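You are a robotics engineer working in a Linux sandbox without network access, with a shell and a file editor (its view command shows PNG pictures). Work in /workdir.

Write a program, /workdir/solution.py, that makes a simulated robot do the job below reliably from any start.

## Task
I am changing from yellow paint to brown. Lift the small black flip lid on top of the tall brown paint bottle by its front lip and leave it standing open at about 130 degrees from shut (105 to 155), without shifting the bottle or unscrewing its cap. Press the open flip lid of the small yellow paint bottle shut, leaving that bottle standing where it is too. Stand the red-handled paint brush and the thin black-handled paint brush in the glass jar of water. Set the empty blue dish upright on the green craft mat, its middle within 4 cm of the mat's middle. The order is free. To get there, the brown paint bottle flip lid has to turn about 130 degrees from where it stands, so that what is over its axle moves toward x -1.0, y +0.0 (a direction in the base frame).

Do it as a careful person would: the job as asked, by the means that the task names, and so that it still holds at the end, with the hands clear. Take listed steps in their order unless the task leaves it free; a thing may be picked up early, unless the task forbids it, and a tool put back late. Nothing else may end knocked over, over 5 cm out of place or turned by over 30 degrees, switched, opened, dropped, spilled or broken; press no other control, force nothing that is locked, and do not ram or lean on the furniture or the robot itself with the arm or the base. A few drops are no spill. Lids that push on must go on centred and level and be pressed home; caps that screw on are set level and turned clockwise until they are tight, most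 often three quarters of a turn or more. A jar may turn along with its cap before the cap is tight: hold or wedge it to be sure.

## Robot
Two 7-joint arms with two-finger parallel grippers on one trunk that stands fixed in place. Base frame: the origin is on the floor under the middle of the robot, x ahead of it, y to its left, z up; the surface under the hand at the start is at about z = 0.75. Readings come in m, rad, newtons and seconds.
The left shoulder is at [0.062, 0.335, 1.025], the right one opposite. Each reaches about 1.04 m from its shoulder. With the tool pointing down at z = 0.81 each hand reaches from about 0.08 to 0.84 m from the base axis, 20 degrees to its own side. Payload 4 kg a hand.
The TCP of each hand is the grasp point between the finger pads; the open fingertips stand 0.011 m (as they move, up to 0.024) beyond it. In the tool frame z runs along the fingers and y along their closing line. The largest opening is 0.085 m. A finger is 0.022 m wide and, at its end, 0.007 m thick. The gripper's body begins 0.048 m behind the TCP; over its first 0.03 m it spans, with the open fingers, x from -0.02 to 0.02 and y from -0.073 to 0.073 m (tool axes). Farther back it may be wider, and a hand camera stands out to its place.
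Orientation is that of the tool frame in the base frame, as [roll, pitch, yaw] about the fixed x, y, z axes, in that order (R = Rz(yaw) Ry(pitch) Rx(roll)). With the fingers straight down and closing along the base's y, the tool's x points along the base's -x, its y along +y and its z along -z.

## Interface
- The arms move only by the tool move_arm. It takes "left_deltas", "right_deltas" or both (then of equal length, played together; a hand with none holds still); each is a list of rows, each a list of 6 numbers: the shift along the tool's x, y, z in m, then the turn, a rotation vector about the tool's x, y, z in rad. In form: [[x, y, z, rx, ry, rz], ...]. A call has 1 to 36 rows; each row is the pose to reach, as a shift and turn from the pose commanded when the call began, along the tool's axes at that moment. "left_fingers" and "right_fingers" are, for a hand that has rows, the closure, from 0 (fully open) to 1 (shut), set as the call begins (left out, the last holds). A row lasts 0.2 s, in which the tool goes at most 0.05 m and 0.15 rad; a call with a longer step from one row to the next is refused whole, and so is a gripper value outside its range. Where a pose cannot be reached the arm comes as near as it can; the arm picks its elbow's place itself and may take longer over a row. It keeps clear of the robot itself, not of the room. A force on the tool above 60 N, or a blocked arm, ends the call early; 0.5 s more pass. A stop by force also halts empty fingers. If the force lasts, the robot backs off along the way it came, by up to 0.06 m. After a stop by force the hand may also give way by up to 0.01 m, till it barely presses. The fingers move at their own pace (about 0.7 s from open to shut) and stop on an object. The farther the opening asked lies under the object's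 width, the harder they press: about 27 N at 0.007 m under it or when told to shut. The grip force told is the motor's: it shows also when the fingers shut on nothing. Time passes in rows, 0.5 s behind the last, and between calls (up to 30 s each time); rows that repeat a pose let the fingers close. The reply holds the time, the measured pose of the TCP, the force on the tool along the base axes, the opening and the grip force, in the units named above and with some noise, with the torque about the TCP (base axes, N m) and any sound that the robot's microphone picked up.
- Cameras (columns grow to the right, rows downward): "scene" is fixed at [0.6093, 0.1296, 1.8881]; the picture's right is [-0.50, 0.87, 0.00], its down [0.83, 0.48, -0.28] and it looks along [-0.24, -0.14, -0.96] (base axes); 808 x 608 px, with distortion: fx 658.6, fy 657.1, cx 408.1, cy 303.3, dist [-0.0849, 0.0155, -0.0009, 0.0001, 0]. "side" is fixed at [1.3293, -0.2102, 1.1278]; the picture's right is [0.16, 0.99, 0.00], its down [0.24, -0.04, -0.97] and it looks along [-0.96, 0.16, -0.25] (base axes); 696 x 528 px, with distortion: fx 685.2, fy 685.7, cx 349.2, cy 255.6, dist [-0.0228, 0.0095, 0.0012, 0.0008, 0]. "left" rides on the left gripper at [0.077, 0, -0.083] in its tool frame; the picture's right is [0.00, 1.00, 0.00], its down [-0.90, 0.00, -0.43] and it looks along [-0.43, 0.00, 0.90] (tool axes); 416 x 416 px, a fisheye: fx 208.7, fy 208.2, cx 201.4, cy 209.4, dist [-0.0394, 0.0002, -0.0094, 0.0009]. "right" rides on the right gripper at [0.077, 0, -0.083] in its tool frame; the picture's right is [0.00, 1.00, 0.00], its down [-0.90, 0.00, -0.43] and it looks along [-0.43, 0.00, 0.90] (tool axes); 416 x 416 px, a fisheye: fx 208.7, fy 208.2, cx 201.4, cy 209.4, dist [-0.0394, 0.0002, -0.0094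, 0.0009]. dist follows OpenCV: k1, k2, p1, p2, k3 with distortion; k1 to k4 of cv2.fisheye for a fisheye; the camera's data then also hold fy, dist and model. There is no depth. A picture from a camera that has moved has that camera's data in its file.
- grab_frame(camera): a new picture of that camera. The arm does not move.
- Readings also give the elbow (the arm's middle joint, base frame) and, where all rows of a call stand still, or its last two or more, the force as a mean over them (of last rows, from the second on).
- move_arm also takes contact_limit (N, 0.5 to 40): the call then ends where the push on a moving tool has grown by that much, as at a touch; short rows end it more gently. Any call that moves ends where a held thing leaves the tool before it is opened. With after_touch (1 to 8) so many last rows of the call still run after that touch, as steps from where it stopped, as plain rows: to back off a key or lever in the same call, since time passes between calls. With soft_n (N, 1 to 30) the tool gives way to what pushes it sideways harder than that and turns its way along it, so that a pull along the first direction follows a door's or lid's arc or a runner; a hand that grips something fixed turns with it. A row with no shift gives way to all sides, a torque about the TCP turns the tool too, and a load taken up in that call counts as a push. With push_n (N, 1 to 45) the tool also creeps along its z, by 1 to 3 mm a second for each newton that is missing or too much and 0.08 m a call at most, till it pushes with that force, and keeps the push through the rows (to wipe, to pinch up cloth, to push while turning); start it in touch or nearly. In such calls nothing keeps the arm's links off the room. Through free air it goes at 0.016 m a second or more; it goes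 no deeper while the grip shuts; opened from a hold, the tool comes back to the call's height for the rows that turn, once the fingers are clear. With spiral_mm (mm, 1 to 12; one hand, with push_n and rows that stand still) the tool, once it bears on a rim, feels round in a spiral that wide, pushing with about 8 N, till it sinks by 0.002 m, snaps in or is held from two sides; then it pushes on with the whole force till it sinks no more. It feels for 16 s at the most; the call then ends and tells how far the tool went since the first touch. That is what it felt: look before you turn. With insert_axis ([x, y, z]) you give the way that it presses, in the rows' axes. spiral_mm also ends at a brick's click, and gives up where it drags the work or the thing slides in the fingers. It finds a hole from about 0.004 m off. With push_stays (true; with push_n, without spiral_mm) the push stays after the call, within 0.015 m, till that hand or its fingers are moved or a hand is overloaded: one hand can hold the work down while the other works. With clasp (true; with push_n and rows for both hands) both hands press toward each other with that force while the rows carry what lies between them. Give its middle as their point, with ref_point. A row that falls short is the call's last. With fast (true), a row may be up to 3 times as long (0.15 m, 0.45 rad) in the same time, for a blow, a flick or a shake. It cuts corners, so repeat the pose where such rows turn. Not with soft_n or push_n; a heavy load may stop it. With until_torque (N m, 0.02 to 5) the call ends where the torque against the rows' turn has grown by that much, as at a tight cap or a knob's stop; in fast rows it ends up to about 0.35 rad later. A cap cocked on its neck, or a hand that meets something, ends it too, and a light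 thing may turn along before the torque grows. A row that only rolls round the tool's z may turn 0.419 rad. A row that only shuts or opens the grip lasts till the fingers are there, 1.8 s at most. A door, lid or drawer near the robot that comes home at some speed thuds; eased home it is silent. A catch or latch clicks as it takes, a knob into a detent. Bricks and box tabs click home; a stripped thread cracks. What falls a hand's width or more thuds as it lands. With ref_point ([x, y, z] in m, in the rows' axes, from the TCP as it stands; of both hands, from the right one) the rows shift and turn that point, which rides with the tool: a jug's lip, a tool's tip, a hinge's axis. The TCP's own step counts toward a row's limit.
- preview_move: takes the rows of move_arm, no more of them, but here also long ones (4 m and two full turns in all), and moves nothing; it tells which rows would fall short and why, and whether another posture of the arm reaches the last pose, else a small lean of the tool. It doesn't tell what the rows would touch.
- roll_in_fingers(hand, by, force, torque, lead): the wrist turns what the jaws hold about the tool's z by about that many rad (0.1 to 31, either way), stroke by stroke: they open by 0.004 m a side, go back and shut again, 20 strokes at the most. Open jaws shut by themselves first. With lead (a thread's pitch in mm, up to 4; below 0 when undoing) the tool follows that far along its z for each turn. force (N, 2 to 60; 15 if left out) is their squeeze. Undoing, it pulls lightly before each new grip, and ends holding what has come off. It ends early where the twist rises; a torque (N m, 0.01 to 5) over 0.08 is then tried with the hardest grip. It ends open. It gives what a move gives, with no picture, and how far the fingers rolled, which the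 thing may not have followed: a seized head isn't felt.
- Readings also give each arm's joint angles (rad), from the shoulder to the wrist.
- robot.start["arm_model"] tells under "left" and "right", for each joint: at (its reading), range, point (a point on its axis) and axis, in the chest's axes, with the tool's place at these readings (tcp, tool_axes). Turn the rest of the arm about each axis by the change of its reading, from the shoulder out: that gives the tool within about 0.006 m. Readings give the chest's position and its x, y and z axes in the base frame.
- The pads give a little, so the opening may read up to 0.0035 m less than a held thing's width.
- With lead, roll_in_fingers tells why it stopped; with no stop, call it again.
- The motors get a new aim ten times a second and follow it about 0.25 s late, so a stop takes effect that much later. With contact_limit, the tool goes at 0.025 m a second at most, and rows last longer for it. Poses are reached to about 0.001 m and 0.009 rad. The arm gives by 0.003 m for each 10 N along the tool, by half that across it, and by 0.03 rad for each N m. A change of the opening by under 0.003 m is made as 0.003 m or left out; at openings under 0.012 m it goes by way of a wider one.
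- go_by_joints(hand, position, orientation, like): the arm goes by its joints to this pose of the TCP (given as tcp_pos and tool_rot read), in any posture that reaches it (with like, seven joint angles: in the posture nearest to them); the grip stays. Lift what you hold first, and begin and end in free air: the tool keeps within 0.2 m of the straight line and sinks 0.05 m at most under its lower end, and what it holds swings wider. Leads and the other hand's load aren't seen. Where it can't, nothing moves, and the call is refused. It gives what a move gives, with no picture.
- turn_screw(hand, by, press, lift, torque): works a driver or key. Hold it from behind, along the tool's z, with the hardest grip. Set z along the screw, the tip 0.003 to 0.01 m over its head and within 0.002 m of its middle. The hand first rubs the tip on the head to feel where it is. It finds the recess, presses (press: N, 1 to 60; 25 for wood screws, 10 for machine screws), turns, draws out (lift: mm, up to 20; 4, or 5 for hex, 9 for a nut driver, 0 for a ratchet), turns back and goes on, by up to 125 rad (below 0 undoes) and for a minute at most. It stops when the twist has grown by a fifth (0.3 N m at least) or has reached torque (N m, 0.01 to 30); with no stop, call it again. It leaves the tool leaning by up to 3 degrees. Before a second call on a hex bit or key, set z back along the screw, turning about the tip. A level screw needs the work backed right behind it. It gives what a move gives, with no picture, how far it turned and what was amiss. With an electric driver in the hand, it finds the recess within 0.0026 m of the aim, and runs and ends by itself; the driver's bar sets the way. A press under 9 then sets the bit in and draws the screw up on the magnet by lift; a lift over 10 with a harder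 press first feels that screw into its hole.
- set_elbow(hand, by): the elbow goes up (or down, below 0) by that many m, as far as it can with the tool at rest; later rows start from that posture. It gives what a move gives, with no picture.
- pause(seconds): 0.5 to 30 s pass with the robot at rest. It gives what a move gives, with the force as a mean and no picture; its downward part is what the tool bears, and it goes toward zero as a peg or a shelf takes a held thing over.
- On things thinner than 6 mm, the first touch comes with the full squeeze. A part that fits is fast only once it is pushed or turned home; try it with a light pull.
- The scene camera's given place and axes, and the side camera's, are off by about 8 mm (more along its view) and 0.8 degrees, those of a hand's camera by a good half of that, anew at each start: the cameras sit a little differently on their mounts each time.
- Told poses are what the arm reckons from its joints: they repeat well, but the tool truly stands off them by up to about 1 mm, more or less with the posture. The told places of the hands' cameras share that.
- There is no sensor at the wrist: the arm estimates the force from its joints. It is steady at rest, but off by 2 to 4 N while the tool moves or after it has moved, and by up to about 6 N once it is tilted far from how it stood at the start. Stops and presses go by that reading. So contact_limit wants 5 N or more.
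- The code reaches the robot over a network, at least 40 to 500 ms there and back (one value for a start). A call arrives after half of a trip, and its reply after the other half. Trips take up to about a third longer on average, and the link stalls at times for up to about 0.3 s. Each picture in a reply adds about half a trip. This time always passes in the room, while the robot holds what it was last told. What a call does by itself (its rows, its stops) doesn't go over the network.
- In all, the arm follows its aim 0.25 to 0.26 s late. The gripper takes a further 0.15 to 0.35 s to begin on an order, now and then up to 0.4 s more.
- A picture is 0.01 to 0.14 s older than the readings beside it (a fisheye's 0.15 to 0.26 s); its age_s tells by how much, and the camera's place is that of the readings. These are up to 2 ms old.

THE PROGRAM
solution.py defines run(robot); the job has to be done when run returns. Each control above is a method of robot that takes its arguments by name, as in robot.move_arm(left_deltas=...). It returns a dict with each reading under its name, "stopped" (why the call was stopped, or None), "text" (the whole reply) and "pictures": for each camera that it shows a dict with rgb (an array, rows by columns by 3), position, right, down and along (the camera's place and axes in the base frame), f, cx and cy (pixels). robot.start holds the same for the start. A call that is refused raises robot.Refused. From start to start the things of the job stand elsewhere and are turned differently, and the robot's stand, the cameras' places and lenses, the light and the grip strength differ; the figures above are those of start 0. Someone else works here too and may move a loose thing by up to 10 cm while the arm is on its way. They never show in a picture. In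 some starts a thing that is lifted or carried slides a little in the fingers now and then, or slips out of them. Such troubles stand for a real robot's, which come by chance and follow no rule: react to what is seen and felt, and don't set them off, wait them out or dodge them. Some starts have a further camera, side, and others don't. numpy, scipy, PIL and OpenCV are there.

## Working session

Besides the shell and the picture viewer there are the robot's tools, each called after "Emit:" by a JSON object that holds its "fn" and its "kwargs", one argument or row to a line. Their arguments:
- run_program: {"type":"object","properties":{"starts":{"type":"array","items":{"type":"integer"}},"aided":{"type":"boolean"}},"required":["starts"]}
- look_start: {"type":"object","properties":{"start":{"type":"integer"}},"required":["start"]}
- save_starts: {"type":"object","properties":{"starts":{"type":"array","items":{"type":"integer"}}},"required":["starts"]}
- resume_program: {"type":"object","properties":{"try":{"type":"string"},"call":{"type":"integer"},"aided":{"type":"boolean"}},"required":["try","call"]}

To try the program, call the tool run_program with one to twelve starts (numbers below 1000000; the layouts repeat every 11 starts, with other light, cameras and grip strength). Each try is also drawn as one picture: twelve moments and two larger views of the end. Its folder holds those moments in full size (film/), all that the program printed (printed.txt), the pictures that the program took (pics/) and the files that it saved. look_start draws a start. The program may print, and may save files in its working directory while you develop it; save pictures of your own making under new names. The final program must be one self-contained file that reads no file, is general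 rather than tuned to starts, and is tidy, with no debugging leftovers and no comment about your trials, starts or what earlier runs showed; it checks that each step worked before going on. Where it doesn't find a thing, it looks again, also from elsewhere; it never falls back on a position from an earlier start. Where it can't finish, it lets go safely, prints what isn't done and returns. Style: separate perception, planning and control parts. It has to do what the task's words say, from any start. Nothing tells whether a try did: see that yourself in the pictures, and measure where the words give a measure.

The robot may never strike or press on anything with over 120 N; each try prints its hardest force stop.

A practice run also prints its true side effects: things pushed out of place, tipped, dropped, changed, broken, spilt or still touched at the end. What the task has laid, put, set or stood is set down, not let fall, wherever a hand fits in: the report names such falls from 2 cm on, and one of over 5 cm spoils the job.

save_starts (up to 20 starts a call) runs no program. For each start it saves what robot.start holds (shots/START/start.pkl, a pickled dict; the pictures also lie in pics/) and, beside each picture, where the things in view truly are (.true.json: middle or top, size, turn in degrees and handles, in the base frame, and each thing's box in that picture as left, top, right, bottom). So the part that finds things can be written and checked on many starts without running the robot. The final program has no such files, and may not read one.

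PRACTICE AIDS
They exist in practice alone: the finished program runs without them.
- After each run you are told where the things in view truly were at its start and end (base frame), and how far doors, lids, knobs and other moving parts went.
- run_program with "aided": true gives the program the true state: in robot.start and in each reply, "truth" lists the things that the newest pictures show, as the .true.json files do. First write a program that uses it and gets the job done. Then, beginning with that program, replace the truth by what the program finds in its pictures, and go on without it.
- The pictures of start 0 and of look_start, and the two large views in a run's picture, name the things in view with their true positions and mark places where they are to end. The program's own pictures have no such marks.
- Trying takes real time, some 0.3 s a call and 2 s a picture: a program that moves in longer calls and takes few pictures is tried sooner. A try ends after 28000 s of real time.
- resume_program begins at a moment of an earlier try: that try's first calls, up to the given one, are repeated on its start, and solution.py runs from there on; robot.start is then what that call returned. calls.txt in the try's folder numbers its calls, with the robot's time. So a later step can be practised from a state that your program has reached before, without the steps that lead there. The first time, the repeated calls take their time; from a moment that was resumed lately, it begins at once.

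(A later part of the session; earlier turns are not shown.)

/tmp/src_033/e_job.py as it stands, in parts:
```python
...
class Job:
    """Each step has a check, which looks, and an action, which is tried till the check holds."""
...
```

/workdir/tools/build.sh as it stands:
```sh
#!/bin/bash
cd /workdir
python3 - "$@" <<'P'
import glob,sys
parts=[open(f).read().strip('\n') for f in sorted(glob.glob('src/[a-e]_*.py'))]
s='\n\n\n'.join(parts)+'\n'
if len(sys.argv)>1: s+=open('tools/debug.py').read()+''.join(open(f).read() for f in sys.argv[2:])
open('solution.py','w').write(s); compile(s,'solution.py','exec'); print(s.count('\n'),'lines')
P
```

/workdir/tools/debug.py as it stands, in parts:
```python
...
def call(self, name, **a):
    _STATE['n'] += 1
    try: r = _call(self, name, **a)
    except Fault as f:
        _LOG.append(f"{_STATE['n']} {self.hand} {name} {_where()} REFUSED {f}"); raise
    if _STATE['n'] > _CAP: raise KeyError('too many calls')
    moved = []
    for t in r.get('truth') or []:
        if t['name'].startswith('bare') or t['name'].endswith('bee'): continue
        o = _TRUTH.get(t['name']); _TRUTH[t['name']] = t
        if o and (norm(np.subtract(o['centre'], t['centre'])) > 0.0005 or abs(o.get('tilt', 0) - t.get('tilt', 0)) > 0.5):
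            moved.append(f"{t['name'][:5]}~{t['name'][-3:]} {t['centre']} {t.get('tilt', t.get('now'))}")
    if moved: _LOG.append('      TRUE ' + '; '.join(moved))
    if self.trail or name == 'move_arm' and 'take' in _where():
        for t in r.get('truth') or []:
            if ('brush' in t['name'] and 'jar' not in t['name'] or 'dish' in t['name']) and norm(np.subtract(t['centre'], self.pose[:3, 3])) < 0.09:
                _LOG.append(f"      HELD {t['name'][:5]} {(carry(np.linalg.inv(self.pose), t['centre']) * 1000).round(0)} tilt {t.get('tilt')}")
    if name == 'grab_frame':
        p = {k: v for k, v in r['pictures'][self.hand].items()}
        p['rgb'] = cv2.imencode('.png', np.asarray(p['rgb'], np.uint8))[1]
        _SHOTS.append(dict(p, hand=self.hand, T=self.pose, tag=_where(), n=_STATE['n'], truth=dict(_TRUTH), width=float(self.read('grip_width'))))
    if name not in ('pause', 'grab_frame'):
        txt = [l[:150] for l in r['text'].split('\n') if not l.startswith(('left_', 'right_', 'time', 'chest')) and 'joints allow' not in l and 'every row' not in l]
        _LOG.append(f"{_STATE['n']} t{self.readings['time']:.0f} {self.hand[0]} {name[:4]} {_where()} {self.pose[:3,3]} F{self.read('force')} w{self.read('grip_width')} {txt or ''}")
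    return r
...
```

Emit:
{"fn": "run_program", "kwargs": {
  "starts": [149,150,151,152,153,154,155,156,157,158,159]
}}

```text
start 149: the program ran to its end; ended at 1801 s after 1045 calls; force stops 0; side effects: none; picture: runs/033_start149/film.png
truly, at the start (base frame, m): brown paint bottle flip lid middle [0.637, 0.101, 0.9], turned to -0.0 degrees (shut 0.0, open 165.0); flat paint brush middle [0.664, -0.275, 0.754], turned -180.0 degrees; brush water jar middle [0.525, -0.335, 0.797], turned 90.0 degrees; round paint brush middle [0.779, -0.275, 0.754], turned -179.0 degrees; blue mixing dish middle [0.605, -0.245, 0.764], turned 90.0 degrees; green craft mat middle [0.503, 0.301, 0.751], turned 145.0 degrees; yellow paint bottle flip lid middle [0.503, -0.203, 0.855], turned to 100.0 degrees (shut 0.0, open 165.0); white paint bottle flip lid middle [0.491, -0.245, 0.846], turned to -0.0 degrees (shut 0.0, open 165.0); white paint bottle cap middle [0.49, -0.245, 0.835], turned 75.0 degrees; loaded glue stick middle [0.337, 0.011, 0.881], slid to 0.0 (shut 0.0, open 0.055); yellow paint bottle cap middle [0.52, -0.2, 0.835], turned 100.0 degrees; brown paint bottle cap middle [0.637, 0.101, 0.889], turned 90.0 degrees; glue gun plug middle [0.412, -0.352, 0.789], turned 90.0 degrees; white paint bottle middle [0.49, -0.245, 0.794], turned 75.0 degrees; hot glue gun middle [0.354, -0.006, 0.827], turned 90.0 degrees; yellow paint bottle middle [0.52, -0.2, 0.794], turned 100.0 degrees
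truly, at the end (base frame, m): brown paint bottle flip lid middle [0.652, 0.074, 0.9], turned to -0.0 degrees (shut 0.0, open 165.0); flat paint brush middle [0.526, -0.317, 0.836], turned 7.0 degrees; brush water jar middle [0.525, -0.335, 0.797], turned 90.0 degrees; round paint brush middle [0.518, -0.319, 0.832], turned -6.0 degrees; blue mixing dish middle [0.501, 0.299, 0.766], turned 90.0 degrees; green craft mat middle [0.503, 0.301, 0.751], turned 145.0 degrees; yellow paint bottle flip lid middle [0.521, -0.201, 0.846], turned to -0.0 degrees (shut 0.0, open 165.0); heat tool plug middle [0.412, -0.448, 0.789], turned 90.0 degrees; glue gun plug middle [0.412, -0.352, 0.789], turned 90.0 degrees; heat tool switch middle [0.585, -0.539, 0.803], slid to 0.0 (shut 0.0, open 0.006)
truly, parts that move: brown paint bottle flip lid turns from 0 (shut) to 165 (open) degrees: -0 at the start, -0 to -0 on the way, -0 at the end; yellow paint bottle flip lid turns from 0 (shut) to 165 (open) degrees: 100 at the start, -0 to 100 on the way, -0 at the end; white paint bottle flip lid turns from 0 (shut) to 165 (open) degrees: -0 at the start, -0 to -0 on the way, -0 at the end; loaded glue stick slides from 0 (shut) to 55 (open) mm: 0 at the start, 0 to 0 on the way, 0 at the end; glue gun trigger turns from 0 (shut) to 20 (open) degrees: -0 at the start, -0 to -0 on the way, -0 at the end; glue gun switch slides from 0 (shut) to 5 (open) mm: -0 at the start, -0 to -0 on the way, -0 at the end; decoupage glue bottle flip lid turns from 0 (shut) to 165 (open) degrees: -0 at the start, -0 to -0 on the way, -0 at the end; heat tool switch slides from 0 (shut) to 6 (open) mm: 0 at the start, 0 to 0 on the way, 0 at the end
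Trying to open the brown bottle's lid: the hand was stopped
Trying to open the brown bottle's lid: the hand was stopped
Trying to open the brown bottle's lid: the hand was stopped
Trying to open the brown bottle's lid: the arm fell short
Trying to open the brown bottle's lid: the arm fell short
Trying to open the brown bottle's lid: the hand was stopped
Trying to open the brown bottle's lid: the hand was stopped
Trying to open the brown bottle's lid: the hand was stopped
Trying to open the brown bottle's lid: the arm fell short
Backing off: the arm fell short
Trying to open the brown bottle's lid: the arm fell short
Backing off: the arm fell short
Trying to open the brown bottle's lid: the hand was stopped
Trying to open the brown bottle's lid: the hand was stopped
Not done: open the brown bottle's lid

start 150: the program ran to its end; ended at 776 s after 447 calls; force stops 0; side effects: none; picture: runs/033_start150/film.png
truly, at the start (base frame, m): brown paint bottle flip lid middle [0.537, 0.151, 0.9], turned to -0.0 degrees (shut 0.0, open 165.0); flat paint brush middle [0.564, -0.225, 0.754], turned -180.0 degrees; brush water jar middle [0.425, -0.285, 0.797], turned 90.0 degrees; round paint brush middle [0.679, -0.225, 0.754], turned -179.0 degrees; blue mixing dish middle [0.505, -0.195, 0.764], turned 90.0 degrees; green craft mat middle [0.403, 0.351, 0.751], turned 145.0 degrees; yellow paint bottle flip lid middle [0.403, -0.153, 0.855], turned to 100.0 degrees (shut 0.0, open 165.0); white paint bottle flip lid middle [0.391, -0.195, 0.846], turned to -0.0 degrees (shut 0.0, open 165.0); brown paint bottle cap middle [0.537, 0.151, 0.889], turned 90.0 degrees; white paint bottle cap middle [0.39, -0.195, 0.835], turned 75.0 degrees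; yellow paint bottle cap middle [0.42, -0.15, 0.835], turned 100.0 degrees; white paint bottle middle [0.39, -0.195, 0.794], turned 75.0 degrees; glue gun plug middle [0.312, -0.302, 0.789], turned 90.0 degrees; yellow paint bottle middle [0.42, -0.15, 0.794], turned 100.0 degrees; loaded glue stick middle [0.237, 0.061, 0.881], slid to 0.0 (shut 0.0, open 0.055); decoupage glue bottle flip lid middle [0.596, 0.16, 0.842], turned to -0.0 degrees (shut 0.0, open 165.0)
truly, at the end (base frame, m): brown paint bottle flip lid middle [0.513, 0.15, 0.907], turned to 124.1 degrees (shut 0.0, open 165.0); flat paint brush middle [0.418, -0.267, 0.837], turned -5.0 degrees; brush water jar middle [0.425, -0.285, 0.797], turned 90.0 degrees; round paint brush middle [0.428, -0.267, 0.833], turned -19.0 degrees; blue mixing dish middle [0.406, 0.351, 0.766], turned 90.0 degrees; green craft mat middle [0.403, 0.351, 0.751], turned 145.0 degrees; yellow paint bottle flip lid middle [0.419, -0.15, 0.846], turned to -0.0 degrees (shut 0.0, open 165.0); heat tool plug middle [0.312, -0.398, 0.789], turned 90.0 degrees; heat tool switch middle [0.485, -0.489, 0.803], slid to 0.0 (shut 0.0, open 0.006); craft heat tool middle [0.489, -0.461, 0.776], turned 82.0 degrees; glue gun plug middle [0.312, -0.302, 0.789], turned 90.0 degrees
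truly, parts that move: brown paint bottle flip lid turns from 0 (shut) to 165 (open) degrees: -0 at the start, -0 to 124.1 on the way, 124.1 at the end; yellow paint bottle flip lid turns from 0 (shut) to 165 (open) degrees: 100 at the start, -0 to 100 on the way, -0 at the end; white paint bottle flip lid turns from 0 (shut) to 165 (open) degrees: -0 at the start, -0 to -0 on the way, -0 at the end; loaded glue stick slides from 0 (shut) to 55 (open) mm: 0 at the start, 0 to 0 on the way, 0 at the end; decoupage glue bottle flip lid turns from 0 (shut) to 165 (open) degrees: -0 at the start, -0 to -0 on the way, -0 at the end; heat tool switch slides from 0 (shut) to 6 (open) mm: 0 at the start, 0 to 0 on the way, 0 at the end; glue gun trigger turns from 0 (shut) to 20 (open) degrees: -0 at the start, -0 to -0 on the way, -0 at the end
The job is done.

start 151: the program ran to its end; ended at 1000 s after 564 calls; force stops 0; side effects: none; picture: runs/033_start151/film.png
truly, at the start (base frame, m): brown paint bottle flip lid middle [0.587, 0.051, 0.9], turned to -0.0 degrees (shut 0.0, open 165.0); flat paint brush middle [0.614, -0.325, 0.754], turned -180.0 degrees; brush water jar middle [0.475, -0.385, 0.797], turned 90.0 degrees; round paint brush middle [0.729, -0.325, 0.754], turned -179.0 degrees; blue mixing dish middle [0.555, -0.295, 0.764], turned 90.0 degrees; green craft mat middle [0.453, 0.251, 0.751], turned 145.0 degrees; yellow paint bottle flip lid middle [0.453, -0.253, 0.855], turned to 100.0 degrees (shut 0.0, open 165.0); brown paint bottle cap middle [0.587, 0.051, 0.889], turned 90.0 degrees; white paint bottle flip lid middle [0.441, -0.295, 0.846], turned to -0.0 degrees (shut 0.0, open 165.0); white paint bottle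 cap middle [0.44, -0.295, 0.835], turned 75.0 degrees; loaded glue stick middle [0.287, -0.039, 0.881], slid to 0.0 (shut 0.0, open 0.055); yellow paint bottle cap middle [0.47, -0.25, 0.835], turned 100.0 degrees; brown paint bottle middle [0.587, 0.051, 0.821], turned 90.0 degrees; decoupage glue bottle flip lid middle [0.646, 0.06, 0.842], turned to -0.0 degrees (shut 0.0, open 165.0); glue gun plug middle [0.362, -0.402, 0.789], turned 90.0 degrees; decoupage glue bottle cap middle [0.645, 0.06, 0.832], turned 98.0 degrees
truly, at the end (base frame, m): brown paint bottle flip lid middle [0.563, 0.052, 0.906], turned to 127.0 degrees (shut 0.0, open 165.0); flat paint brush middle [0.465, -0.401, 0.836], turned 163.0 degrees; brush water jar middle [0.475, -0.385, 0.797], turned 90.0 degrees; round paint brush middle [0.486, -0.403, 0.836], turned 106.0 degrees; blue mixing dish middle [0.453, 0.249, 0.766], turned 87.0 degrees; green craft mat middle [0.453, 0.251, 0.751], turned 145.0 degrees; yellow paint bottle flip lid middle [0.469, -0.251, 0.846], turned to -0.0 degrees (shut 0.0, open 165.0); heat tool plug middle [0.362, -0.498, 0.789], turned 90.0 degrees; glue gun plug middle [0.362, -0.402, 0.789], turned 90.0 degrees; heat tool switch middle [0.535, -0.589, 0.803], slid to 0.0 (shut 0.0, open 0.006); craft heat tool middle [0.539, -0.561, 0.776], turned 82.0 degrees; white paint bottle flip lid middle [0.441, -0.295, 0.846], turned to -0.0 degrees (shut 0.0, open 165.0); white paint bottle cap middle [0.44, -0.295, 0.835], turned 75.0 degrees
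truly, parts that move: brown paint bottle flip lid turns from 0 (shut) to 165 (open) degrees: -0 at the start, -0 to 127 on the way, 127 at the end; yellow paint bottle flip lid turns from 0 (shut) to 165 (open) degrees: 100 at the start, -0 to 100 on the way, -0 at the end; white paint bottle flip lid turns from 0 (shut) to 165 (open) degrees: -0 at the start, -0 to -0 on the way, -0 at the end; loaded glue stick slides from 0 (shut) to 55 (open) mm: 0 at the start, 0 to 0 on the way, 0 at the end; decoupage glue bottle flip lid turns from 0 (shut) to 165 (open) degrees: -0 at the start, -0 to -0 on the way, -0 at the end; heat tool switch slides from 0 (shut) to 6 (open) mm: 0 at the start, 0 to 0 on the way, 0 at the end; glue gun trigger turns from 0 (shut) to 20 (open) degrees: -0 at the start, -0 to -0 on the way, -0 at the end
Trying to stand the black brush in the jar: what the hand held has slipped out
Trying to stand the black brush in the jar: the black brush has moved
Trying to stand the black brush in the jar: the black brush has moved
The job is done.

start 152: the program ran to its end; ended at 885 s after 495 calls; force stops 0; side effects: none; picture: runs/033_start152/film.png
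truly, at the start (base frame, m): brown paint bottle flip lid middle [0.587, 0.151, 0.9], turned to -0.0 degrees (shut 0.0, open 165.0); flat paint brush middle [0.614, -0.225, 0.754], turned -180.0 degrees; brush water jar middle [0.475, -0.285, 0.797], turned 90.0 degrees; round paint brush middle [0.729, -0.225, 0.754], turned -179.0 degrees; blue mixing dish middle [0.555, -0.195, 0.764], turned 90.0 degrees; green craft mat middle [0.453, 0.351, 0.751], turned 145.0 degrees; yellow paint bottle flip lid middle [0.453, -0.153, 0.855], turned to 100.0 degrees (shut 0.0, open 165.0); brown paint bottle cap middle [0.587, 0.151, 0.889], turned 90.0 degrees; loaded glue stick middle [0.287, 0.061, 0.881], slid to 0.0 (shut 0.0, open 0.055); white paint bottle flip lid middle [0.441, -0.195, 0.846], turned to -0.0 degrees (shut 0.0, open 165.0); white paint bottle cap middle [0.44, -0.195, 0.835], turned 75.0 degrees; yellow paint bottle cap middle [0.47, -0.15, 0.835], turned 100.0 degrees; hot glue gun middle [0.304, 0.044, 0.827], turned 90.0 degrees; brown paint bottle middle [0.587, 0.151, 0.821], turned 90.0 degrees; decoupage glue bottle flip lid middle [0.646, 0.16, 0.842], turned to -0.0 degrees (shut 0.0, open 165.0); glue gun trigger middle [0.301, 0.046, 0.806], turned to -0.0 degrees (shut 0.0, open 20.0)
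truly, at the end (base frame, m): brown paint bottle flip lid middle [0.563, 0.15, 0.906], turned to 126.1 degrees (shut 0.0, open 165.0); flat paint brush middle [0.49, -0.296, 0.836], turned -144.0 degrees; brush water jar middle [0.475, -0.285, 0.797], turned 90.0 degrees; round paint brush middle [0.466, -0.303, 0.836], turned 161.0 degrees; blue mixing dish middle [0.454, 0.352, 0.766], turned 90.0 degrees; green craft mat middle [0.453, 0.351, 0.751], turned 145.0 degrees; yellow paint bottle flip lid middle [0.47, -0.15, 0.846], turned to -0.0 degrees (shut 0.0, open 165.0); heat tool plug middle [0.362, -0.398, 0.789], turned 90.0 degrees; heat tool switch middle [0.535, -0.489, 0.803], slid to 0.0 (shut 0.0, open 0.006); glue gun plug middle [0.362, -0.302, 0.789], turned 90.0 degrees; craft heat tool middle [0.539, -0.461, 0.776], turned 82.0 degrees
truly, parts that move: brown paint bottle flip lid turns from 0 (shut) to 165 (open) degrees: -0 at the start, -0 to 126.1 on the way, 126.1 at the end; yellow paint bottle flip lid turns from 0 (shut) to 165 (open) degrees: 100 at the start, -0 to 100 on the way, -0 at the end; loaded glue stick slides from 0 (shut) to 55 (open) mm: 0 at the start, 0 to 0 on the way, 0 at the end; white paint bottle flip lid turns from 0 (shut) to 165 (open) degrees: -0 at the start, -0 to -0 on the way, -0 at the end; decoupage glue bottle flip lid turns from 0 (shut) to 165 (open) degrees: -0 at the start, -0 to -0 on the way, -0 at the end; glue gun trigger turns from 0 (shut) to 20 (open) degrees: -0 at the start, -0 to -0 on the way, -0 at the end; glue gun switch slides from 0 (shut) to 5 (open) mm: -0 at the start, -0 to -0 on the way, -0 at the end; heat tool switch slides from 0 (shut) to 6 (open) mm: 0 at the start, 0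 to 0 on the way, 0 at the end
Trying to set the dish on the mat: the dish has moved
The job is done.

start 153: the program ran to its end; ended at 762 s after 445 calls; force stops 0; side effects: none; picture: runs/033_start153/film.png
truly, at the start (base frame, m): brown paint bottle flip lid middle [0.537, 0.101, 0.9], turned to -0.0 degrees (shut 0.0, open 165.0); flat paint brush middle [0.564, -0.275, 0.754], turned -180.0 degrees; brush water jar middle [0.425, -0.335, 0.797], turned 90.0 degrees; round paint brush middle [0.679, -0.275, 0.754], turned -179.0 degrees; blue mixing dish middle [0.505, -0.245, 0.764], turned 90.0 degrees; green craft mat middle [0.403, 0.301, 0.751], turned 145.0 degrees; yellow paint bottle flip lid middle [0.403, -0.203, 0.855], turned to 100.0 degrees (shut 0.0, open 165.0); brown paint bottle cap middle [0.537, 0.101, 0.889], turned 90.0 degrees; white paint bottle flip lid middle [0.391, -0.245, 0.846], turned to -0.0 degrees (shut 0.0, open 165.0); white paint bottle cap middle [0.39, -0.245, 0.835], turned 75.0 degrees; decoupage glue bottle flip lid middle [0.596, 0.11, 0.842], turned to -0.0 degrees (shut 0.0, open 165.0); yellow paint bottle cap middle [0.42, -0.2, 0.835], turned 100.0 degrees; decoupage glue bottle cap middle [0.595, 0.11, 0.832], turned 98.0 degrees; brown paint bottle middle [0.537, 0.101, 0.821], turned 90.0 degrees; white paint bottle middle [0.39, -0.245, 0.794], turned 75.0 degrees; yellow paint bottle middle [0.42, -0.2, 0.794], turned 100.0 degrees
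truly, at the end (base frame, m): brown paint bottle flip lid middle [0.512, 0.1, 0.906], turned to 128.4 degrees (shut 0.0, open 165.0); flat paint brush middle [0.416, -0.351, 0.836], turned 162.0 degrees; brush water jar middle [0.425, -0.335, 0.797], turned 90.0 degrees; round paint brush middle [0.427, -0.352, 0.833], turned 154.0 degrees; blue mixing dish middle [0.402, 0.299, 0.766], turned 95.0 degrees; green craft mat middle [0.403, 0.301, 0.751], turned 145.0 degrees; yellow paint bottle flip lid middle [0.421, -0.2, 0.846], turned to -0.0 degrees (shut 0.0, open 165.0); heat tool plug middle [0.312, -0.448, 0.789], turned 90.0 degrees; heat tool switch middle [0.485, -0.539, 0.803], slid to 0.0 (shut 0.0, open 0.006); glue gun plug middle [0.312, -0.352, 0.789], turned 90.0 degrees; craft heat tool middle [0.489, -0.511, 0.776], turned 82.0 degrees
truly, parts that move: brown paint bottle flip lid turns from 0 (shut) to 165 (open) degrees: -0 at the start, -0 to 128.4 on the way, 128.4 at the end; yellow paint bottle flip lid turns from 0 (shut) to 165 (open) degrees: 100 at the start, -0 to 100 on the way, -0 at the end; white paint bottle flip lid turns from 0 (shut) to 165 (open) degrees: -0 at the start, -0 to -0 on the way, -0 at the end; decoupage glue bottle flip lid turns from 0 (shut) to 165 (open) degrees: -0 at the start, -0 to -0 on the way, -0 at the end; loaded glue stick slides from 0 (shut) to 55 (open) mm: 0 at the start, 0 to 0 on the way, 0 at the end; glue gun trigger turns from 0 (shut) to 20 (open) degrees: -0 at the start, -0 to -0 on the way, -0 at the end; heat tool switch slides from 0 (shut) to 6 (open) mm: 0 at the start, 0 to 0 on the way, 0 at the end; fairy light switch slides from 0 (shut) to 6 (open) mm: 0 at the start, 0 to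 0 on the way, 0 at the end
The job is done.

start 154: the program ran to its end; ended at 803 s after 445 calls; force stops 0; side effects: none; picture: runs/033_start154/film.png
truly, at the start (base frame, m): brown paint bottle flip lid middle [0.537, 0.101, 0.9], turned to -0.0 degrees (shut 0.0, open 165.0); flat paint brush middle [0.564, -0.275, 0.754], turned -180.0 degrees; brush water jar middle [0.41, -0.329, 0.797], turned 6.0 degrees; round paint brush middle [0.679, -0.275, 0.754], turned -179.0 degrees; blue mixing dish middle [0.505, -0.245, 0.764], turned 90.0 degrees; green craft mat middle [0.403, 0.301, 0.751], turned 145.0 degrees; yellow paint bottle flip lid middle [0.403, -0.203, 0.855], turned to 100.0 degrees (shut 0.0, open 165.0); brown paint bottle cap middle [0.537, 0.101, 0.889], turned 90.0 degrees; decoupage glue bottle flip lid middle [0.596, 0.11, 0.842], turned to -0.0 degrees (shut 0.0, open 165.0); white paint bottle flip lid middle [0.391, -0.245, 0.846], turned to -0.0 degrees (shut 0.0, open 165.0); decoupage glue bottle cap middle [0.595, 0.11, 0.832], turned 98.0 degrees; white paint bottle cap middle [0.39, -0.245, 0.835], turned 75.0 degrees; brown paint bottle middle [0.537, 0.101, 0.821], turned 90.0 degrees; yellow paint bottle cap middle [0.42, -0.2, 0.835], turned 100.0 degrees; decoupage glue bottle middle [0.595, 0.11, 0.793], turned 98.0 degrees; glue gun plug middle [0.312, -0.352, 0.789], turned 90.0 degrees
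truly, at the end (base frame, m): brown paint bottle flip lid middle [0.513, 0.1, 0.907], turned to 124.1 degrees (shut 0.0, open 165.0); flat paint brush middle [0.413, -0.311, 0.836], turned 1.0 degrees; brush water jar middle [0.41, -0.329, 0.797], turned 6.0 degrees; round paint brush middle [0.421, -0.314, 0.833], turned -31.0 degrees; blue mixing dish middle [0.403, 0.3, 0.766], turned 91.0 degrees; green craft mat middle [0.403, 0.301, 0.751], turned 145.0 degrees; yellow paint bottle flip lid middle [0.419, -0.201, 0.846], turned to -0.0 degrees (shut 0.0, open 165.0); heat tool plug middle [0.312, -0.448, 0.789], turned 90.0 degrees; heat tool switch middle [0.485, -0.539, 0.803], slid to 0.0 (shut 0.0, open 0.006); glue gun plug middle [0.312, -0.352, 0.789], turned 90.0 degrees; craft heat tool middle [0.489, -0.511, 0.776], turned 82.0 degrees
truly, parts that move: brown paint bottle flip lid turns from 0 (shut) to 165 (open) degrees: -0 at the start, -0 to 124.1 on the way, 124.1 at the end; yellow paint bottle flip lid turns from 0 (shut) to 165 (open) degrees: 100 at the start, -0 to 100 on the way, -0 at the end; decoupage glue bottle flip lid turns from 0 (shut) to 165 (open) degrees: -0 at the start, -0 to -0 on the way, -0 at the end; white paint bottle flip lid turns from 0 (shut) to 165 (open) degrees: -0 at the start, -0 to -0 on the way, -0 at the end; heat tool switch slides from 0 (shut) to 6 (open) mm: 0 at the start, 0 to 0 on the way, 0 at the end; loaded glue stick slides from 0 (shut) to 55 (open) mm: 0 at the start, 0 to 0 on the way, 0 at the end; glue gun trigger turns from 0 (shut) to 20 (open) degrees: -0 at the start, -0 to -0 on the way, -0 at the end
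The job is done.

start 155: the program ran to its end; ended at 760 s after 444 calls; force stops 0; side effects: none; picture: runs/033_start155/film.png
truly, at the start (base frame, m): brown paint bottle flip lid middle [0.537, 0.051, 0.9], turned to -0.0 degrees (shut 0.0, open 165.0); flat paint brush middle [0.564, -0.325, 0.754], turned -180.0 degrees; brush water jar middle [0.415, -0.373, 0.797], turned -82.0 degrees; round paint brush middle [0.679, -0.325, 0.754], turned -179.0 degrees; blue mixing dish middle [0.505, -0.295, 0.764], turned 90.0 degrees; green craft mat middle [0.403, 0.251, 0.751], turned 145.0 degrees; yellow paint bottle flip lid middle [0.403, -0.253, 0.855], turned to 100.0 degrees (shut 0.0, open 165.0); brown paint bottle cap middle [0.537, 0.051, 0.889], turned 90.0 degrees; decoupage glue bottle flip lid middle [0.596, 0.06, 0.842], turned to -0.0 degrees (shut 0.0, open 165.0); decoupage glue bottle cap middle [0.595, 0.06, 0.832], turned 98.0 degrees; brown paint bottle middle [0.537, 0.051, 0.821], turned 90.0 degrees; decoupage glue bottle middle [0.595, 0.06, 0.793], turned 98.0 degrees; white paint bottle flip lid middle [0.391, -0.295, 0.846], turned to -0.0 degrees (shut 0.0, open 165.0); white paint bottle cap middle [0.39, -0.295, 0.835], turned 75.0 degrees; pink mixing cup middle [0.509, -0.058, 0.758], turned 90.0 degrees; grey paper strip middle [0.493, -0.035, 0.75], its own corners [[0.51, -0.044, 0.75], [0.514, -0.039, 0.75], [0.475, -0.026, 0.75], [0.471, -0.031, 0.75]], 100% lying open
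truly, at the end (base frame, m): brown paint bottle flip lid middle [0.512, 0.053, 0.906], turned to 129.2 degrees (shut 0.0, open 165.0); flat paint brush middle [0.404, -0.388, 0.837], turned 164.0 degrees; brush water jar middle [0.415, -0.373, 0.797], turned -83.0 degrees; round paint brush middle [0.412, -0.391, 0.832], turned 149.0 degrees; blue mixing dish middle [0.403, 0.249, 0.766], turned 94.0 degrees; green craft mat middle [0.403, 0.251, 0.751], turned 145.0 degrees; yellow paint bottle flip lid middle [0.42, -0.25, 0.846], turned to -0.0 degrees (shut 0.0, open 165.0); heat tool plug middle [0.312, -0.498, 0.789], turned 90.0 degrees; glue gun plug middle [0.312, -0.402, 0.789], turned 90.0 degrees; heat tool switch middle [0.485, -0.589, 0.803], slid to 0.0 (shut 0.0, open 0.006); craft heat tool middle [0.489, -0.561, 0.776], turned 82.0 degrees; white paint bottle flip lid middle [0.391, -0.295, 0.846], turned to -0.0 degrees (shut 0.0, open 165.0); white paint bottle cap middle [0.39, -0.295, 0.835], turned 75.0 degrees
truly, parts that move: brown paint bottle flip lid turns from 0 (shut) to 165 (open) degrees: -0 at the start, -0 to 129.2 on the way, 129.2 at the end; yellow paint bottle flip lid turns from 0 (shut) to 165 (open) degrees: 100 at the start, -0 to 100 on the way, -0 at the end; decoupage glue bottle flip lid turns from 0 (shut) to 165 (open) degrees: -0 at the start, -0 to -0 on the way, -0 at the end; white paint bottle flip lid turns from 0 (shut) to 165 (open) degrees: -0 at the start, -0 to -0 on the way, -0 at the end; heat tool switch slides from 0 (shut) to 6 (open) mm: 0 at the start, 0 to 0 on the way, 0 at the end; loaded glue stick slides from 0 (shut) to 55 (open) mm: 0 at the start, 0 to 0 on the way, 0 at the end; glue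 gun trigger turns from 0 (shut) to 20 (open) degrees: -0 at the start, -0 to -0 on the way, -0 at the end; fairy light switch slides from 0 (shut) to 6 (open) mm: 0 at the start, 0 to 0 on the way, 0 at the end
The job is done.

start 156: the program ran to its end; ended at 759 s after 446 calls; force stops 0; side effects: none; picture: runs/033_start156/film.png
truly, at the start (base frame, m): brown paint bottle flip lid middle [0.588, 0.1, 0.9], turned to -0.0 degrees (shut 0.0, open 165.0); flat paint brush middle [0.614, -0.275, 0.754], turned -180.0 degrees; brush water jar middle [0.461, -0.338, 0.797], turned 0.0 degrees; round paint brush middle [0.729, -0.275, 0.754], turned -179.0 degrees; blue mixing dish middle [0.555, -0.245, 0.764], turned 90.0 degrees; green craft mat middle [0.454, 0.3, 0.751], turned 145.0 degrees; yellow paint bottle flip lid middle [0.453, -0.203, 0.855], turned to 100.0 degrees (shut 0.0, open 165.0); brown paint bottle cap middle [0.587, 0.1, 0.889], turned 90.0 degrees; white paint bottle flip lid middle [0.44, -0.245, 0.846], turned to -0.0 degrees (shut 0.0, open 165.0); loaded glue stick middle [0.287, 0.011, 0.881], slid to 0.0 (shut 0.0, open 0.055); white paint bottle cap middle [0.44, -0.245, 0.835], turned 75.0 degrees; yellow paint bottle cap middle [0.47, -0.2, 0.835], turned 100.0 degrees; brown paint bottle middle [0.587, 0.1, 0.821], turned 90.0 degrees; hot glue gun middle [0.304, -0.006, 0.827], turned 90.0 degrees; decoupage glue bottle flip lid middle [0.646, 0.109, 0.842], turned to -0.0 degrees (shut 0.0, open 165.0); decoupage glue bottle cap middle [0.645, 0.109, 0.832], turned 98.0 degrees
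truly, at the end (base frame, m): brown paint bottle flip lid middle [0.563, 0.098, 0.906], turned to 126.6 degrees (shut 0.0, open 165.0); flat paint brush middle [0.464, -0.356, 0.837], turned -146.0 degrees; brush water jar middle [0.461, -0.338, 0.797], turned 0.0 degrees; round paint brush middle [0.476, -0.354, 0.837], turned 158.0 degrees; blue mixing dish middle [0.453, 0.3, 0.766], turned 94.0 degrees; green craft mat middle [0.454, 0.3, 0.751], turned 145.0 degrees; yellow paint bottle flip lid middle [0.468, -0.201, 0.846], turned to -0.0 degrees (shut 0.0, open 165.0); heat tool plug middle [0.361, -0.448, 0.789], turned 90.0 degrees; heat tool switch middle [0.534, -0.54, 0.803], slid to 0.0 (shut 0.0, open 0.006); glue gun plug middle [0.361, -0.352, 0.789], turned 90.0 degrees; craft heat tool middle [0.538, -0.511, 0.776], turned 82.0 degrees
truly, parts that move: brown paint bottle flip lid turns from 0 (shut) to 165 (open) degrees: -0 at the start, -0 to 126.6 on the way, 126.6 at the end; yellow paint bottle flip lid turns from 0 (shut) to 165 (open) degrees: 100 at the start, -0 to 100 on the way, -0 at the end; white paint bottle flip lid turns from 0 (shut) to 165 (open) degrees: -0 at the start, -0 to -0 on the way, -0 at the end; loaded glue stick slides from 0 (shut) to 55 (open) mm: 0 at the start, 0 to 0 on the way, 0 at the end; decoupage glue bottle flip lid turns from 0 (shut) to 165 (open) degrees: -0 at the start, -0 to -0 on the way, -0 at the end; glue gun trigger turns from 0 (shut) to 20 (open) degrees: -0 at the start, -0 to -0 on the way, -0 at the end; heat tool switch slides from 0 (shut) to 6 (open) mm: 0 at the start, 0 to 0 on the way, 0 at the end; glue gun switch slides from 0 (shut) to 5 (open) mm: -0 at the start, -0 to -0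 on the way, -0 at the end
The job is done.

start 157: the program ran to its end; ended at 811 s after 444 calls; force stops 0; side effects: none; picture: runs/033_start157/film.png
truly, at the start (base frame, m): brown paint bottle flip lid middle [0.637, 0.101, 0.9], turned to -0.0 degrees (shut 0.0, open 165.0); flat paint brush middle [0.664, -0.275, 0.754], turned -180.0 degrees; brush water jar middle [0.546, -0.336, 0.797], turned -179.0 degrees; round paint brush middle [0.779, -0.275, 0.754], turned -179.0 degrees; blue mixing dish middle [0.605, -0.245, 0.764], turned 90.0 degrees; green craft mat middle [0.503, 0.301, 0.751], turned 145.0 degrees; yellow paint bottle flip lid middle [0.503, -0.203, 0.855], turned to 100.0 degrees (shut 0.0, open 165.0); white paint bottle flip lid middle [0.491, -0.245, 0.846], turned to -0.0 degrees (shut 0.0, open 165.0); white paint bottle cap middle [0.49, -0.245, 0.835], turned 75.0 degrees; yellow paint bottle cap middle [0.52, -0.2, 0.835], turned 100.0 degrees; white paint bottle middle [0.49, -0.245, 0.794], turned 75.0 degrees; yellow paint bottle middle [0.52, -0.2, 0.794], turned 100.0 degrees; glue gun plug middle [0.412, -0.352, 0.789], turned 90.0 degrees; heat tool plug middle [0.412, -0.448, 0.789], turned 90.0 degrees; yellow paint dish middle [0.615, -0.155, 0.764], turned 90.0 degrees; loaded glue stick middle [0.337, 0.011, 0.881], slid to 0.0 (shut 0.0, open 0.055)
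truly, at the end (base frame, m): brown paint bottle flip lid middle [0.614, 0.1, 0.907], turned to 124.3 degrees (shut 0.0, open 165.0); flat paint brush middle [0.548, -0.354, 0.837], turned 169.0 degrees; brush water jar middle [0.546, -0.336, 0.797], turned -179.0 degrees; round paint brush middle [0.535, -0.351, 0.834], turned -176.0 degrees; blue mixing dish middle [0.503, 0.301, 0.766], turned 90.0 degrees; green craft mat middle [0.503, 0.301, 0.751], turned 145.0 degrees; yellow paint bottle flip lid middle [0.52, -0.2, 0.846], turned to -0.0 degrees (shut 0.0, open 165.0); heat tool plug middle [0.412, -0.448, 0.789], turned 90.0 degrees; glue gun plug middle [0.412, -0.352, 0.789], turned 90.0 degrees; heat tool switch middle [0.585, -0.539, 0.803], slid to 0.0 (shut 0.0, open 0.006)
truly, parts that move: brown paint bottle flip lid turns from 0 (shut) to 165 (open) degrees: -0 at the start, -0 to 124.3 on the way, 124.3 at the end; yellow paint bottle flip lid turns from 0 (shut) to 165 (open) degrees: 100 at the start, -0 to 100 on the way, -0 at the end; white paint bottle flip lid turns from 0 (shut) to 165 (open) degrees: -0 at the start, -0 to -0 on the way, -0 at the end; loaded glue stick slides from 0 (shut) to 55 (open) mm: 0 at the start, 0 to 0 on the way, 0 at the end; glue gun trigger turns from 0 (shut) to 20 (open) degrees: -0 at the start, -0 to -0 on the way, -0 at the end; glue gun switch slides from 0 (shut) to 5 (open) mm: -0 at the start, -0 to -0 on the way, -0 at the end; decoupage glue bottle flip lid turns from 0 (shut) to 165 (open) degrees: -0 at the start, -0 to -0 on the way, -0 at the end; heat tool switch slides from 0 (shut) to 6 (open) mm: 0 at the start, 0 to 0 on the way, 0 at the end
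The job is done.

start 158: the program ran to its end; ended at 791 s after 445 calls; force stops 0; side effects: none; picture: runs/033_start158/film.png
truly, at the start (base frame, m): brown paint bottle flip lid middle [0.587, 0.151, 0.9], turned to -0.0 degrees (shut 0.0, open 165.0); flat paint brush middle [0.614, -0.225, 0.754], turned -180.0 degrees; brush water jar middle [0.469, -0.277, 0.797], turned -174.0 degrees; round paint brush middle [0.729, -0.225, 0.754], turned -179.0 degrees; blue mixing dish middle [0.555, -0.195, 0.764], turned 90.0 degrees; green craft mat middle [0.453, 0.351, 0.751], turned 145.0 degrees; yellow paint bottle flip lid middle [0.453, -0.153, 0.855], turned to 100.0 degrees (shut 0.0, open 165.0); white paint bottle flip lid middle [0.441, -0.195, 0.846], turned to -0.0 degrees (shut 0.0, open 165.0); white paint bottle cap middle [0.44, -0.195, 0.835], turned 75.0 degrees; brown paint bottle cap middle [0.587, 0.151, 0.889], turned 90.0 degrees; yellow paint bottle cap middle [0.47, -0.15, 0.835], turned 100.0 degrees; loaded glue stick middle [0.287, 0.061, 0.881], slid to 0.0 (shut 0.0, open 0.055); white paint bottle middle [0.44, -0.195, 0.794], turned 75.0 degrees; yellow paint bottle middle [0.47, -0.15, 0.794], turned 100.0 degrees; glue gun plug middle [0.362, -0.302, 0.789], turned 90.0 degrees; hot glue gun middle [0.304, 0.044, 0.827], turned 90.0 degrees
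truly, at the end (base frame, m): brown paint bottle flip lid middle [0.563, 0.149, 0.906], turned to 126.2 degrees (shut 0.0, open 165.0); flat paint brush middle [0.484, -0.287, 0.837], turned -143.0 degrees; brush water jar middle [0.469, -0.277, 0.797], turned -174.0 degrees; round paint brush middle [0.465, -0.297, 0.836], turned -171.0 degrees; blue mixing dish middle [0.454, 0.351, 0.766], turned 90.0 degrees; green craft mat middle [0.453, 0.351, 0.751], turned 145.0 degrees; yellow paint bottle flip lid middle [0.469, -0.15, 0.846], turned to -0.0 degrees (shut 0.0, open 165.0); heat tool plug middle [0.362, -0.398, 0.789], turned 90.0 degrees; heat tool switch middle [0.535, -0.489, 0.803], slid to 0.0 (shut 0.0, open 0.006); glue gun plug middle [0.362, -0.302, 0.789], turned 90.0 degrees; craft heat tool middle [0.539, -0.461, 0.776], turned 82.0 degrees
truly, parts that move: brown paint bottle flip lid turns from 0 (shut) to 165 (open) degrees: -0 at the start, -0 to 126.2 on the way, 126.2 at the end; yellow paint bottle flip lid turns from 0 (shut) to 165 (open) degrees: 100 at the start, -0 to 100 on the way, -0 at the end; white paint bottle flip lid turns from 0 (shut) to 165 (open) degrees: -0 at the start, -0 to -0 on the way, -0 at the end; loaded glue stick slides from 0 (shut) to 55 (open) mm: 0 at the start, 0 to 0 on the way, 0 at the end; decoupage glue bottle flip lid turns from 0 (shut) to 165 (open) degrees: -0 at the start, -0 to -0 on the way, -0 at the end; glue gun trigger turns from 0 (shut) to 20 (open) degrees: -0 at the start, -0 to -0 on the way, -0 at the end; glue gun switch slides from 0 (shut) to 5 (open) mm: -0 at the start, -0 to -0 on the way, -0 at the end; heat tool switch slides from 0 (shut) to 6 (open) mm: 0 at the start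, 0 to 0 on the way, 0 at the end
The job is done.

start 159: the program ran to its end; ended at 947 s after 485 calls; force stops 0; side effects: none; picture: runs/033_start159/film.png
truly, at the start (base frame, m): brown paint bottle flip lid middle [0.587, 0.101, 0.9], turned to -0.0 degrees (shut 0.0, open 165.0); flat paint brush middle [0.614, -0.275, 0.754], turned -180.0 degrees; brush water jar middle [0.518, -0.336, 0.797], turned -178.0 degrees; round paint brush middle [0.729, -0.275, 0.754], turned -179.0 degrees; blue mixing dish middle [0.555, -0.245, 0.764], turned 90.0 degrees; green craft mat middle [0.453, 0.301, 0.751], turned 145.0 degrees; yellow paint bottle flip lid middle [0.453, -0.203, 0.855], turned to 100.0 degrees (shut 0.0, open 165.0); brown paint bottle cap middle [0.587, 0.101, 0.889], turned 90.0 degrees; white paint bottle flip lid middle [0.441, -0.245, 0.846], turned to -0.0 degrees (shut 0.0, open 165.0); white paint bottle cap middle [0.44, -0.245, 0.835], turned 75.0 degrees; yellow paint bottle cap middle [0.47, -0.2, 0.835], turned 100.0 degrees; loaded glue stick middle [0.287, 0.011, 0.881], slid to 0.0 (shut 0.0, open 0.055); glue gun plug middle [0.362, -0.352, 0.789], turned 90.0 degrees; white paint bottle middle [0.44, -0.245, 0.794], turned 75.0 degrees; brown paint bottle middle [0.587, 0.101, 0.821], turned 90.0 degrees; decoupage glue bottle flip lid middle [0.646, 0.11, 0.842], turned to -0.0 degrees (shut 0.0, open 165.0)
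truly, at the end (base frame, m): brown paint bottle flip lid middle [0.561, 0.1, 0.904], turned to 138.5 degrees (shut 0.0, open 165.0); flat paint brush middle [0.514, -0.353, 0.836], turned 176.0 degrees; brush water jar middle [0.518, -0.336, 0.797], turned -178.0 degrees; round paint brush middle [0.524, -0.353, 0.832], turned 161.0 degrees; blue mixing dish middle [0.455, 0.299, 0.766], turned 87.0 degrees; green craft mat middle [0.453, 0.301, 0.751], turned 145.0 degrees; yellow paint bottle flip lid middle [0.471, -0.2, 0.846], turned to -0.0 degrees (shut 0.0, open 165.0); heat tool plug middle [0.362, -0.448, 0.789], turned 90.0 degrees; heat tool switch middle [0.535, -0.539, 0.803], slid to 0.0 (shut 0.0, open 0.006); glue gun plug middle [0.362, -0.352, 0.789], turned 90.0 degrees; craft heat tool middle [0.539, -0.511, 0.776], turned 82.0 degrees
truly, parts that move: brown paint bottle flip lid turns from 0 (shut) to 165 (open) degrees: -0 at the start, -0 to 138.5 on the way, 138.5 at the end; yellow paint bottle flip lid turns from 0 (shut) to 165 (open) degrees: 100 at the start, -0 to 100 on the way, -0 at the end; white paint bottle flip lid turns from 0 (shut) to 165 (open) degrees: -0 at the start, -0 to -0 on the way, -0 at the end; loaded glue stick slides from 0 (shut) to 55 (open) mm: 0 at the start, 0 to 0 on the way, 0 at the end; decoupage glue bottle flip lid turns from 0 (shut) to 165 (open) degrees: -0 at the start, -0 to -0 on the way, -0 at the end; glue gun trigger turns from 0 (shut) to 20 (open) degrees: -0 at the start, -0 to -0 on the way, -0 at the end; heat tool switch slides from 0 (shut) to 6 (open) mm: 0 at the start, 0 to 0 on the way, 0 at the end; glue gun switch slides from 0 (shut) to 5 (open) mm: -0 at the start, -0 to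 -0 on the way, -0 at the end
Trying to stand the black brush in the jar: what the hand held has slipped out
The job is done.
```

```bash
cd /workdir; ls runs/033_start149 runs/033_start149/pics | head -30; wc -l runs/033_start149/calls.txt; sed -n 150,215p runs/033_start149/calls.txt | cut -c1-260
```

```text
runs/033_start149:
calls.txt
film
film.png
pics
printed.txt
solution.py

runs/033_start149/pics:
000_left.json
000_left.png
000_right.json
000_right.png
000_scene.json
000_scene.png
000_side.json
000_side.png
005_left.json
005_left.png
009_left.json
009_left.png
013_left.json
013_left.png
016_left.json
016_left.png
020_left.json
020_left.png
023_left.json
023_left.png
027_left.json
1045 runs/033_start149/calls.txt
150 309.1 s go_by_joints
151 310.2 s pause
152 310.4 s grab_frame
153 312.2 s move_arm
154 313.3 s pause
155 313.5 s grab_frame
156 314.8 s move_arm
157 316.0 s pause
158 316.1 s grab_frame
159 317.4 s move_arm
160 318.6 s pause
161 318.8 s grab_frame
162 320.8 s go_by_joints
163 321.8 s move_arm
164 323.0 s pause
165 323.2 s grab_frame
166 325.1 s move_arm
167 326.4 s pause
168 326.6 s grab_frame
169 327.9 s move_arm
170 329.1 s pause
171 329.2 s grab_frame
172 330.6 s move_arm
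173 331.7 s pause
174 331.9 s grab_frame
175 334.1 s move_arm
176 335.9 s go_by_joints
177 337.0 s move_arm
178 338.2 s pause
179 338.4 s grab_frame
180 340.1 s move_arm
181 341.3 s pause
182 341.4 s grab_frame
183 342.8 s move_arm
184 343.9 s pause
185 344.1 s grab_frame
186 345.5 s move_arm
187 346.7 s pause
188 346.8 s grab_frame
189 349.6 s move_arm
190 350.7 s move_arm
191 360.6 s go_by_joints
192 360.7 s preview_move
193 362.4 s move_arm
194 367.9 s go_by_joints
195 368.1 s preview_move
196 369.7 s move_arm
197 370.9 s pause
198 371.1 s grab_frame
199 372.3 s pause
200 372.5 s grab_frame
201 376.4 s move_arm
202 378.1 s move_arm
203 381.8 s move_arm
204 383.0 s move_arm
205 384.5 s move_arm
206 385.3 s move_arm
207 386.2 s move_arm
208 387.0 s move_arm
209 387.9 s move_arm
210 388.8 s move_arm
211 389.7 s move_arm
212 390.5 s move_arm
213 391.4 s move_arm
214 392.2 s move_arm
215 393.1 s move_arm
```

View /workdir/runs/033_start149/film.png

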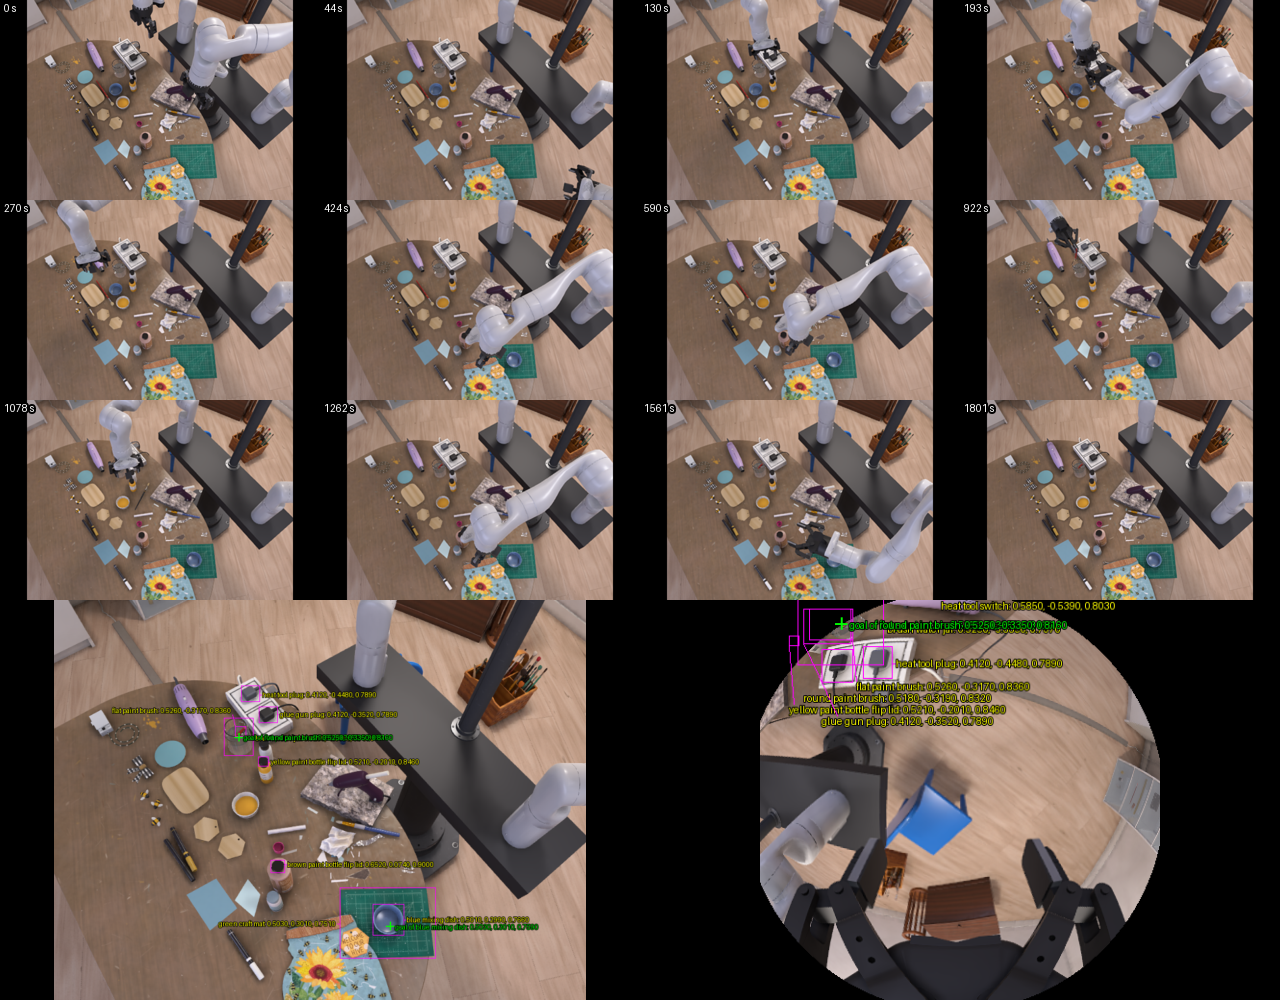

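```bash
cd /workdir; cat tools/only_brown.py; sed -n 215,232p runs/033_start149/calls.txt; cat > /tmp/x_b.py <<'E'

ATTEMPTS, ROUNDS = 2, 1
_init = Job.__init__
def _i(self, robot):
    _init(self, robot); self.steps = {k: v for k, v in self.steps.items() if 'brown' in k}
Job.__init__ = _i
E
sed -i "s/l\[:150\] for l in/l[:250] for l in/" tools/debug.py; tools/build.sh debug /tmp/x_b.py
```

```text
_init = Job.__init__
def _only(self, robot):
    _init(self, robot); self.steps = {k: v for k, v in self.steps.items() if 'brown' in k or 'dish' in k}
Job.__init__ = _only
for _n in BRUSHES: del FINDERS[_n]
_CAP = 330
215 393.1 s move_arm
216 393.9 s move_arm
217 395.3 s move_arm
218 397.4 s move_arm
219 398.5 s move_arm
220 400.1 s move_arm
221 401.0 s move_arm
222 402.3 s move_arm
223 404.3 s move_arm
224 405.3 s move_arm
225 407.2 s move_arm
226 412.6 s go_by_joints
227 414.1 s move_arm
228 423.6 s go_by_joints
229 424.6 s move_arm
230 425.8 s pause
231 425.9 s grab_frame
232 427.7 s move_arm
1970 lines
```

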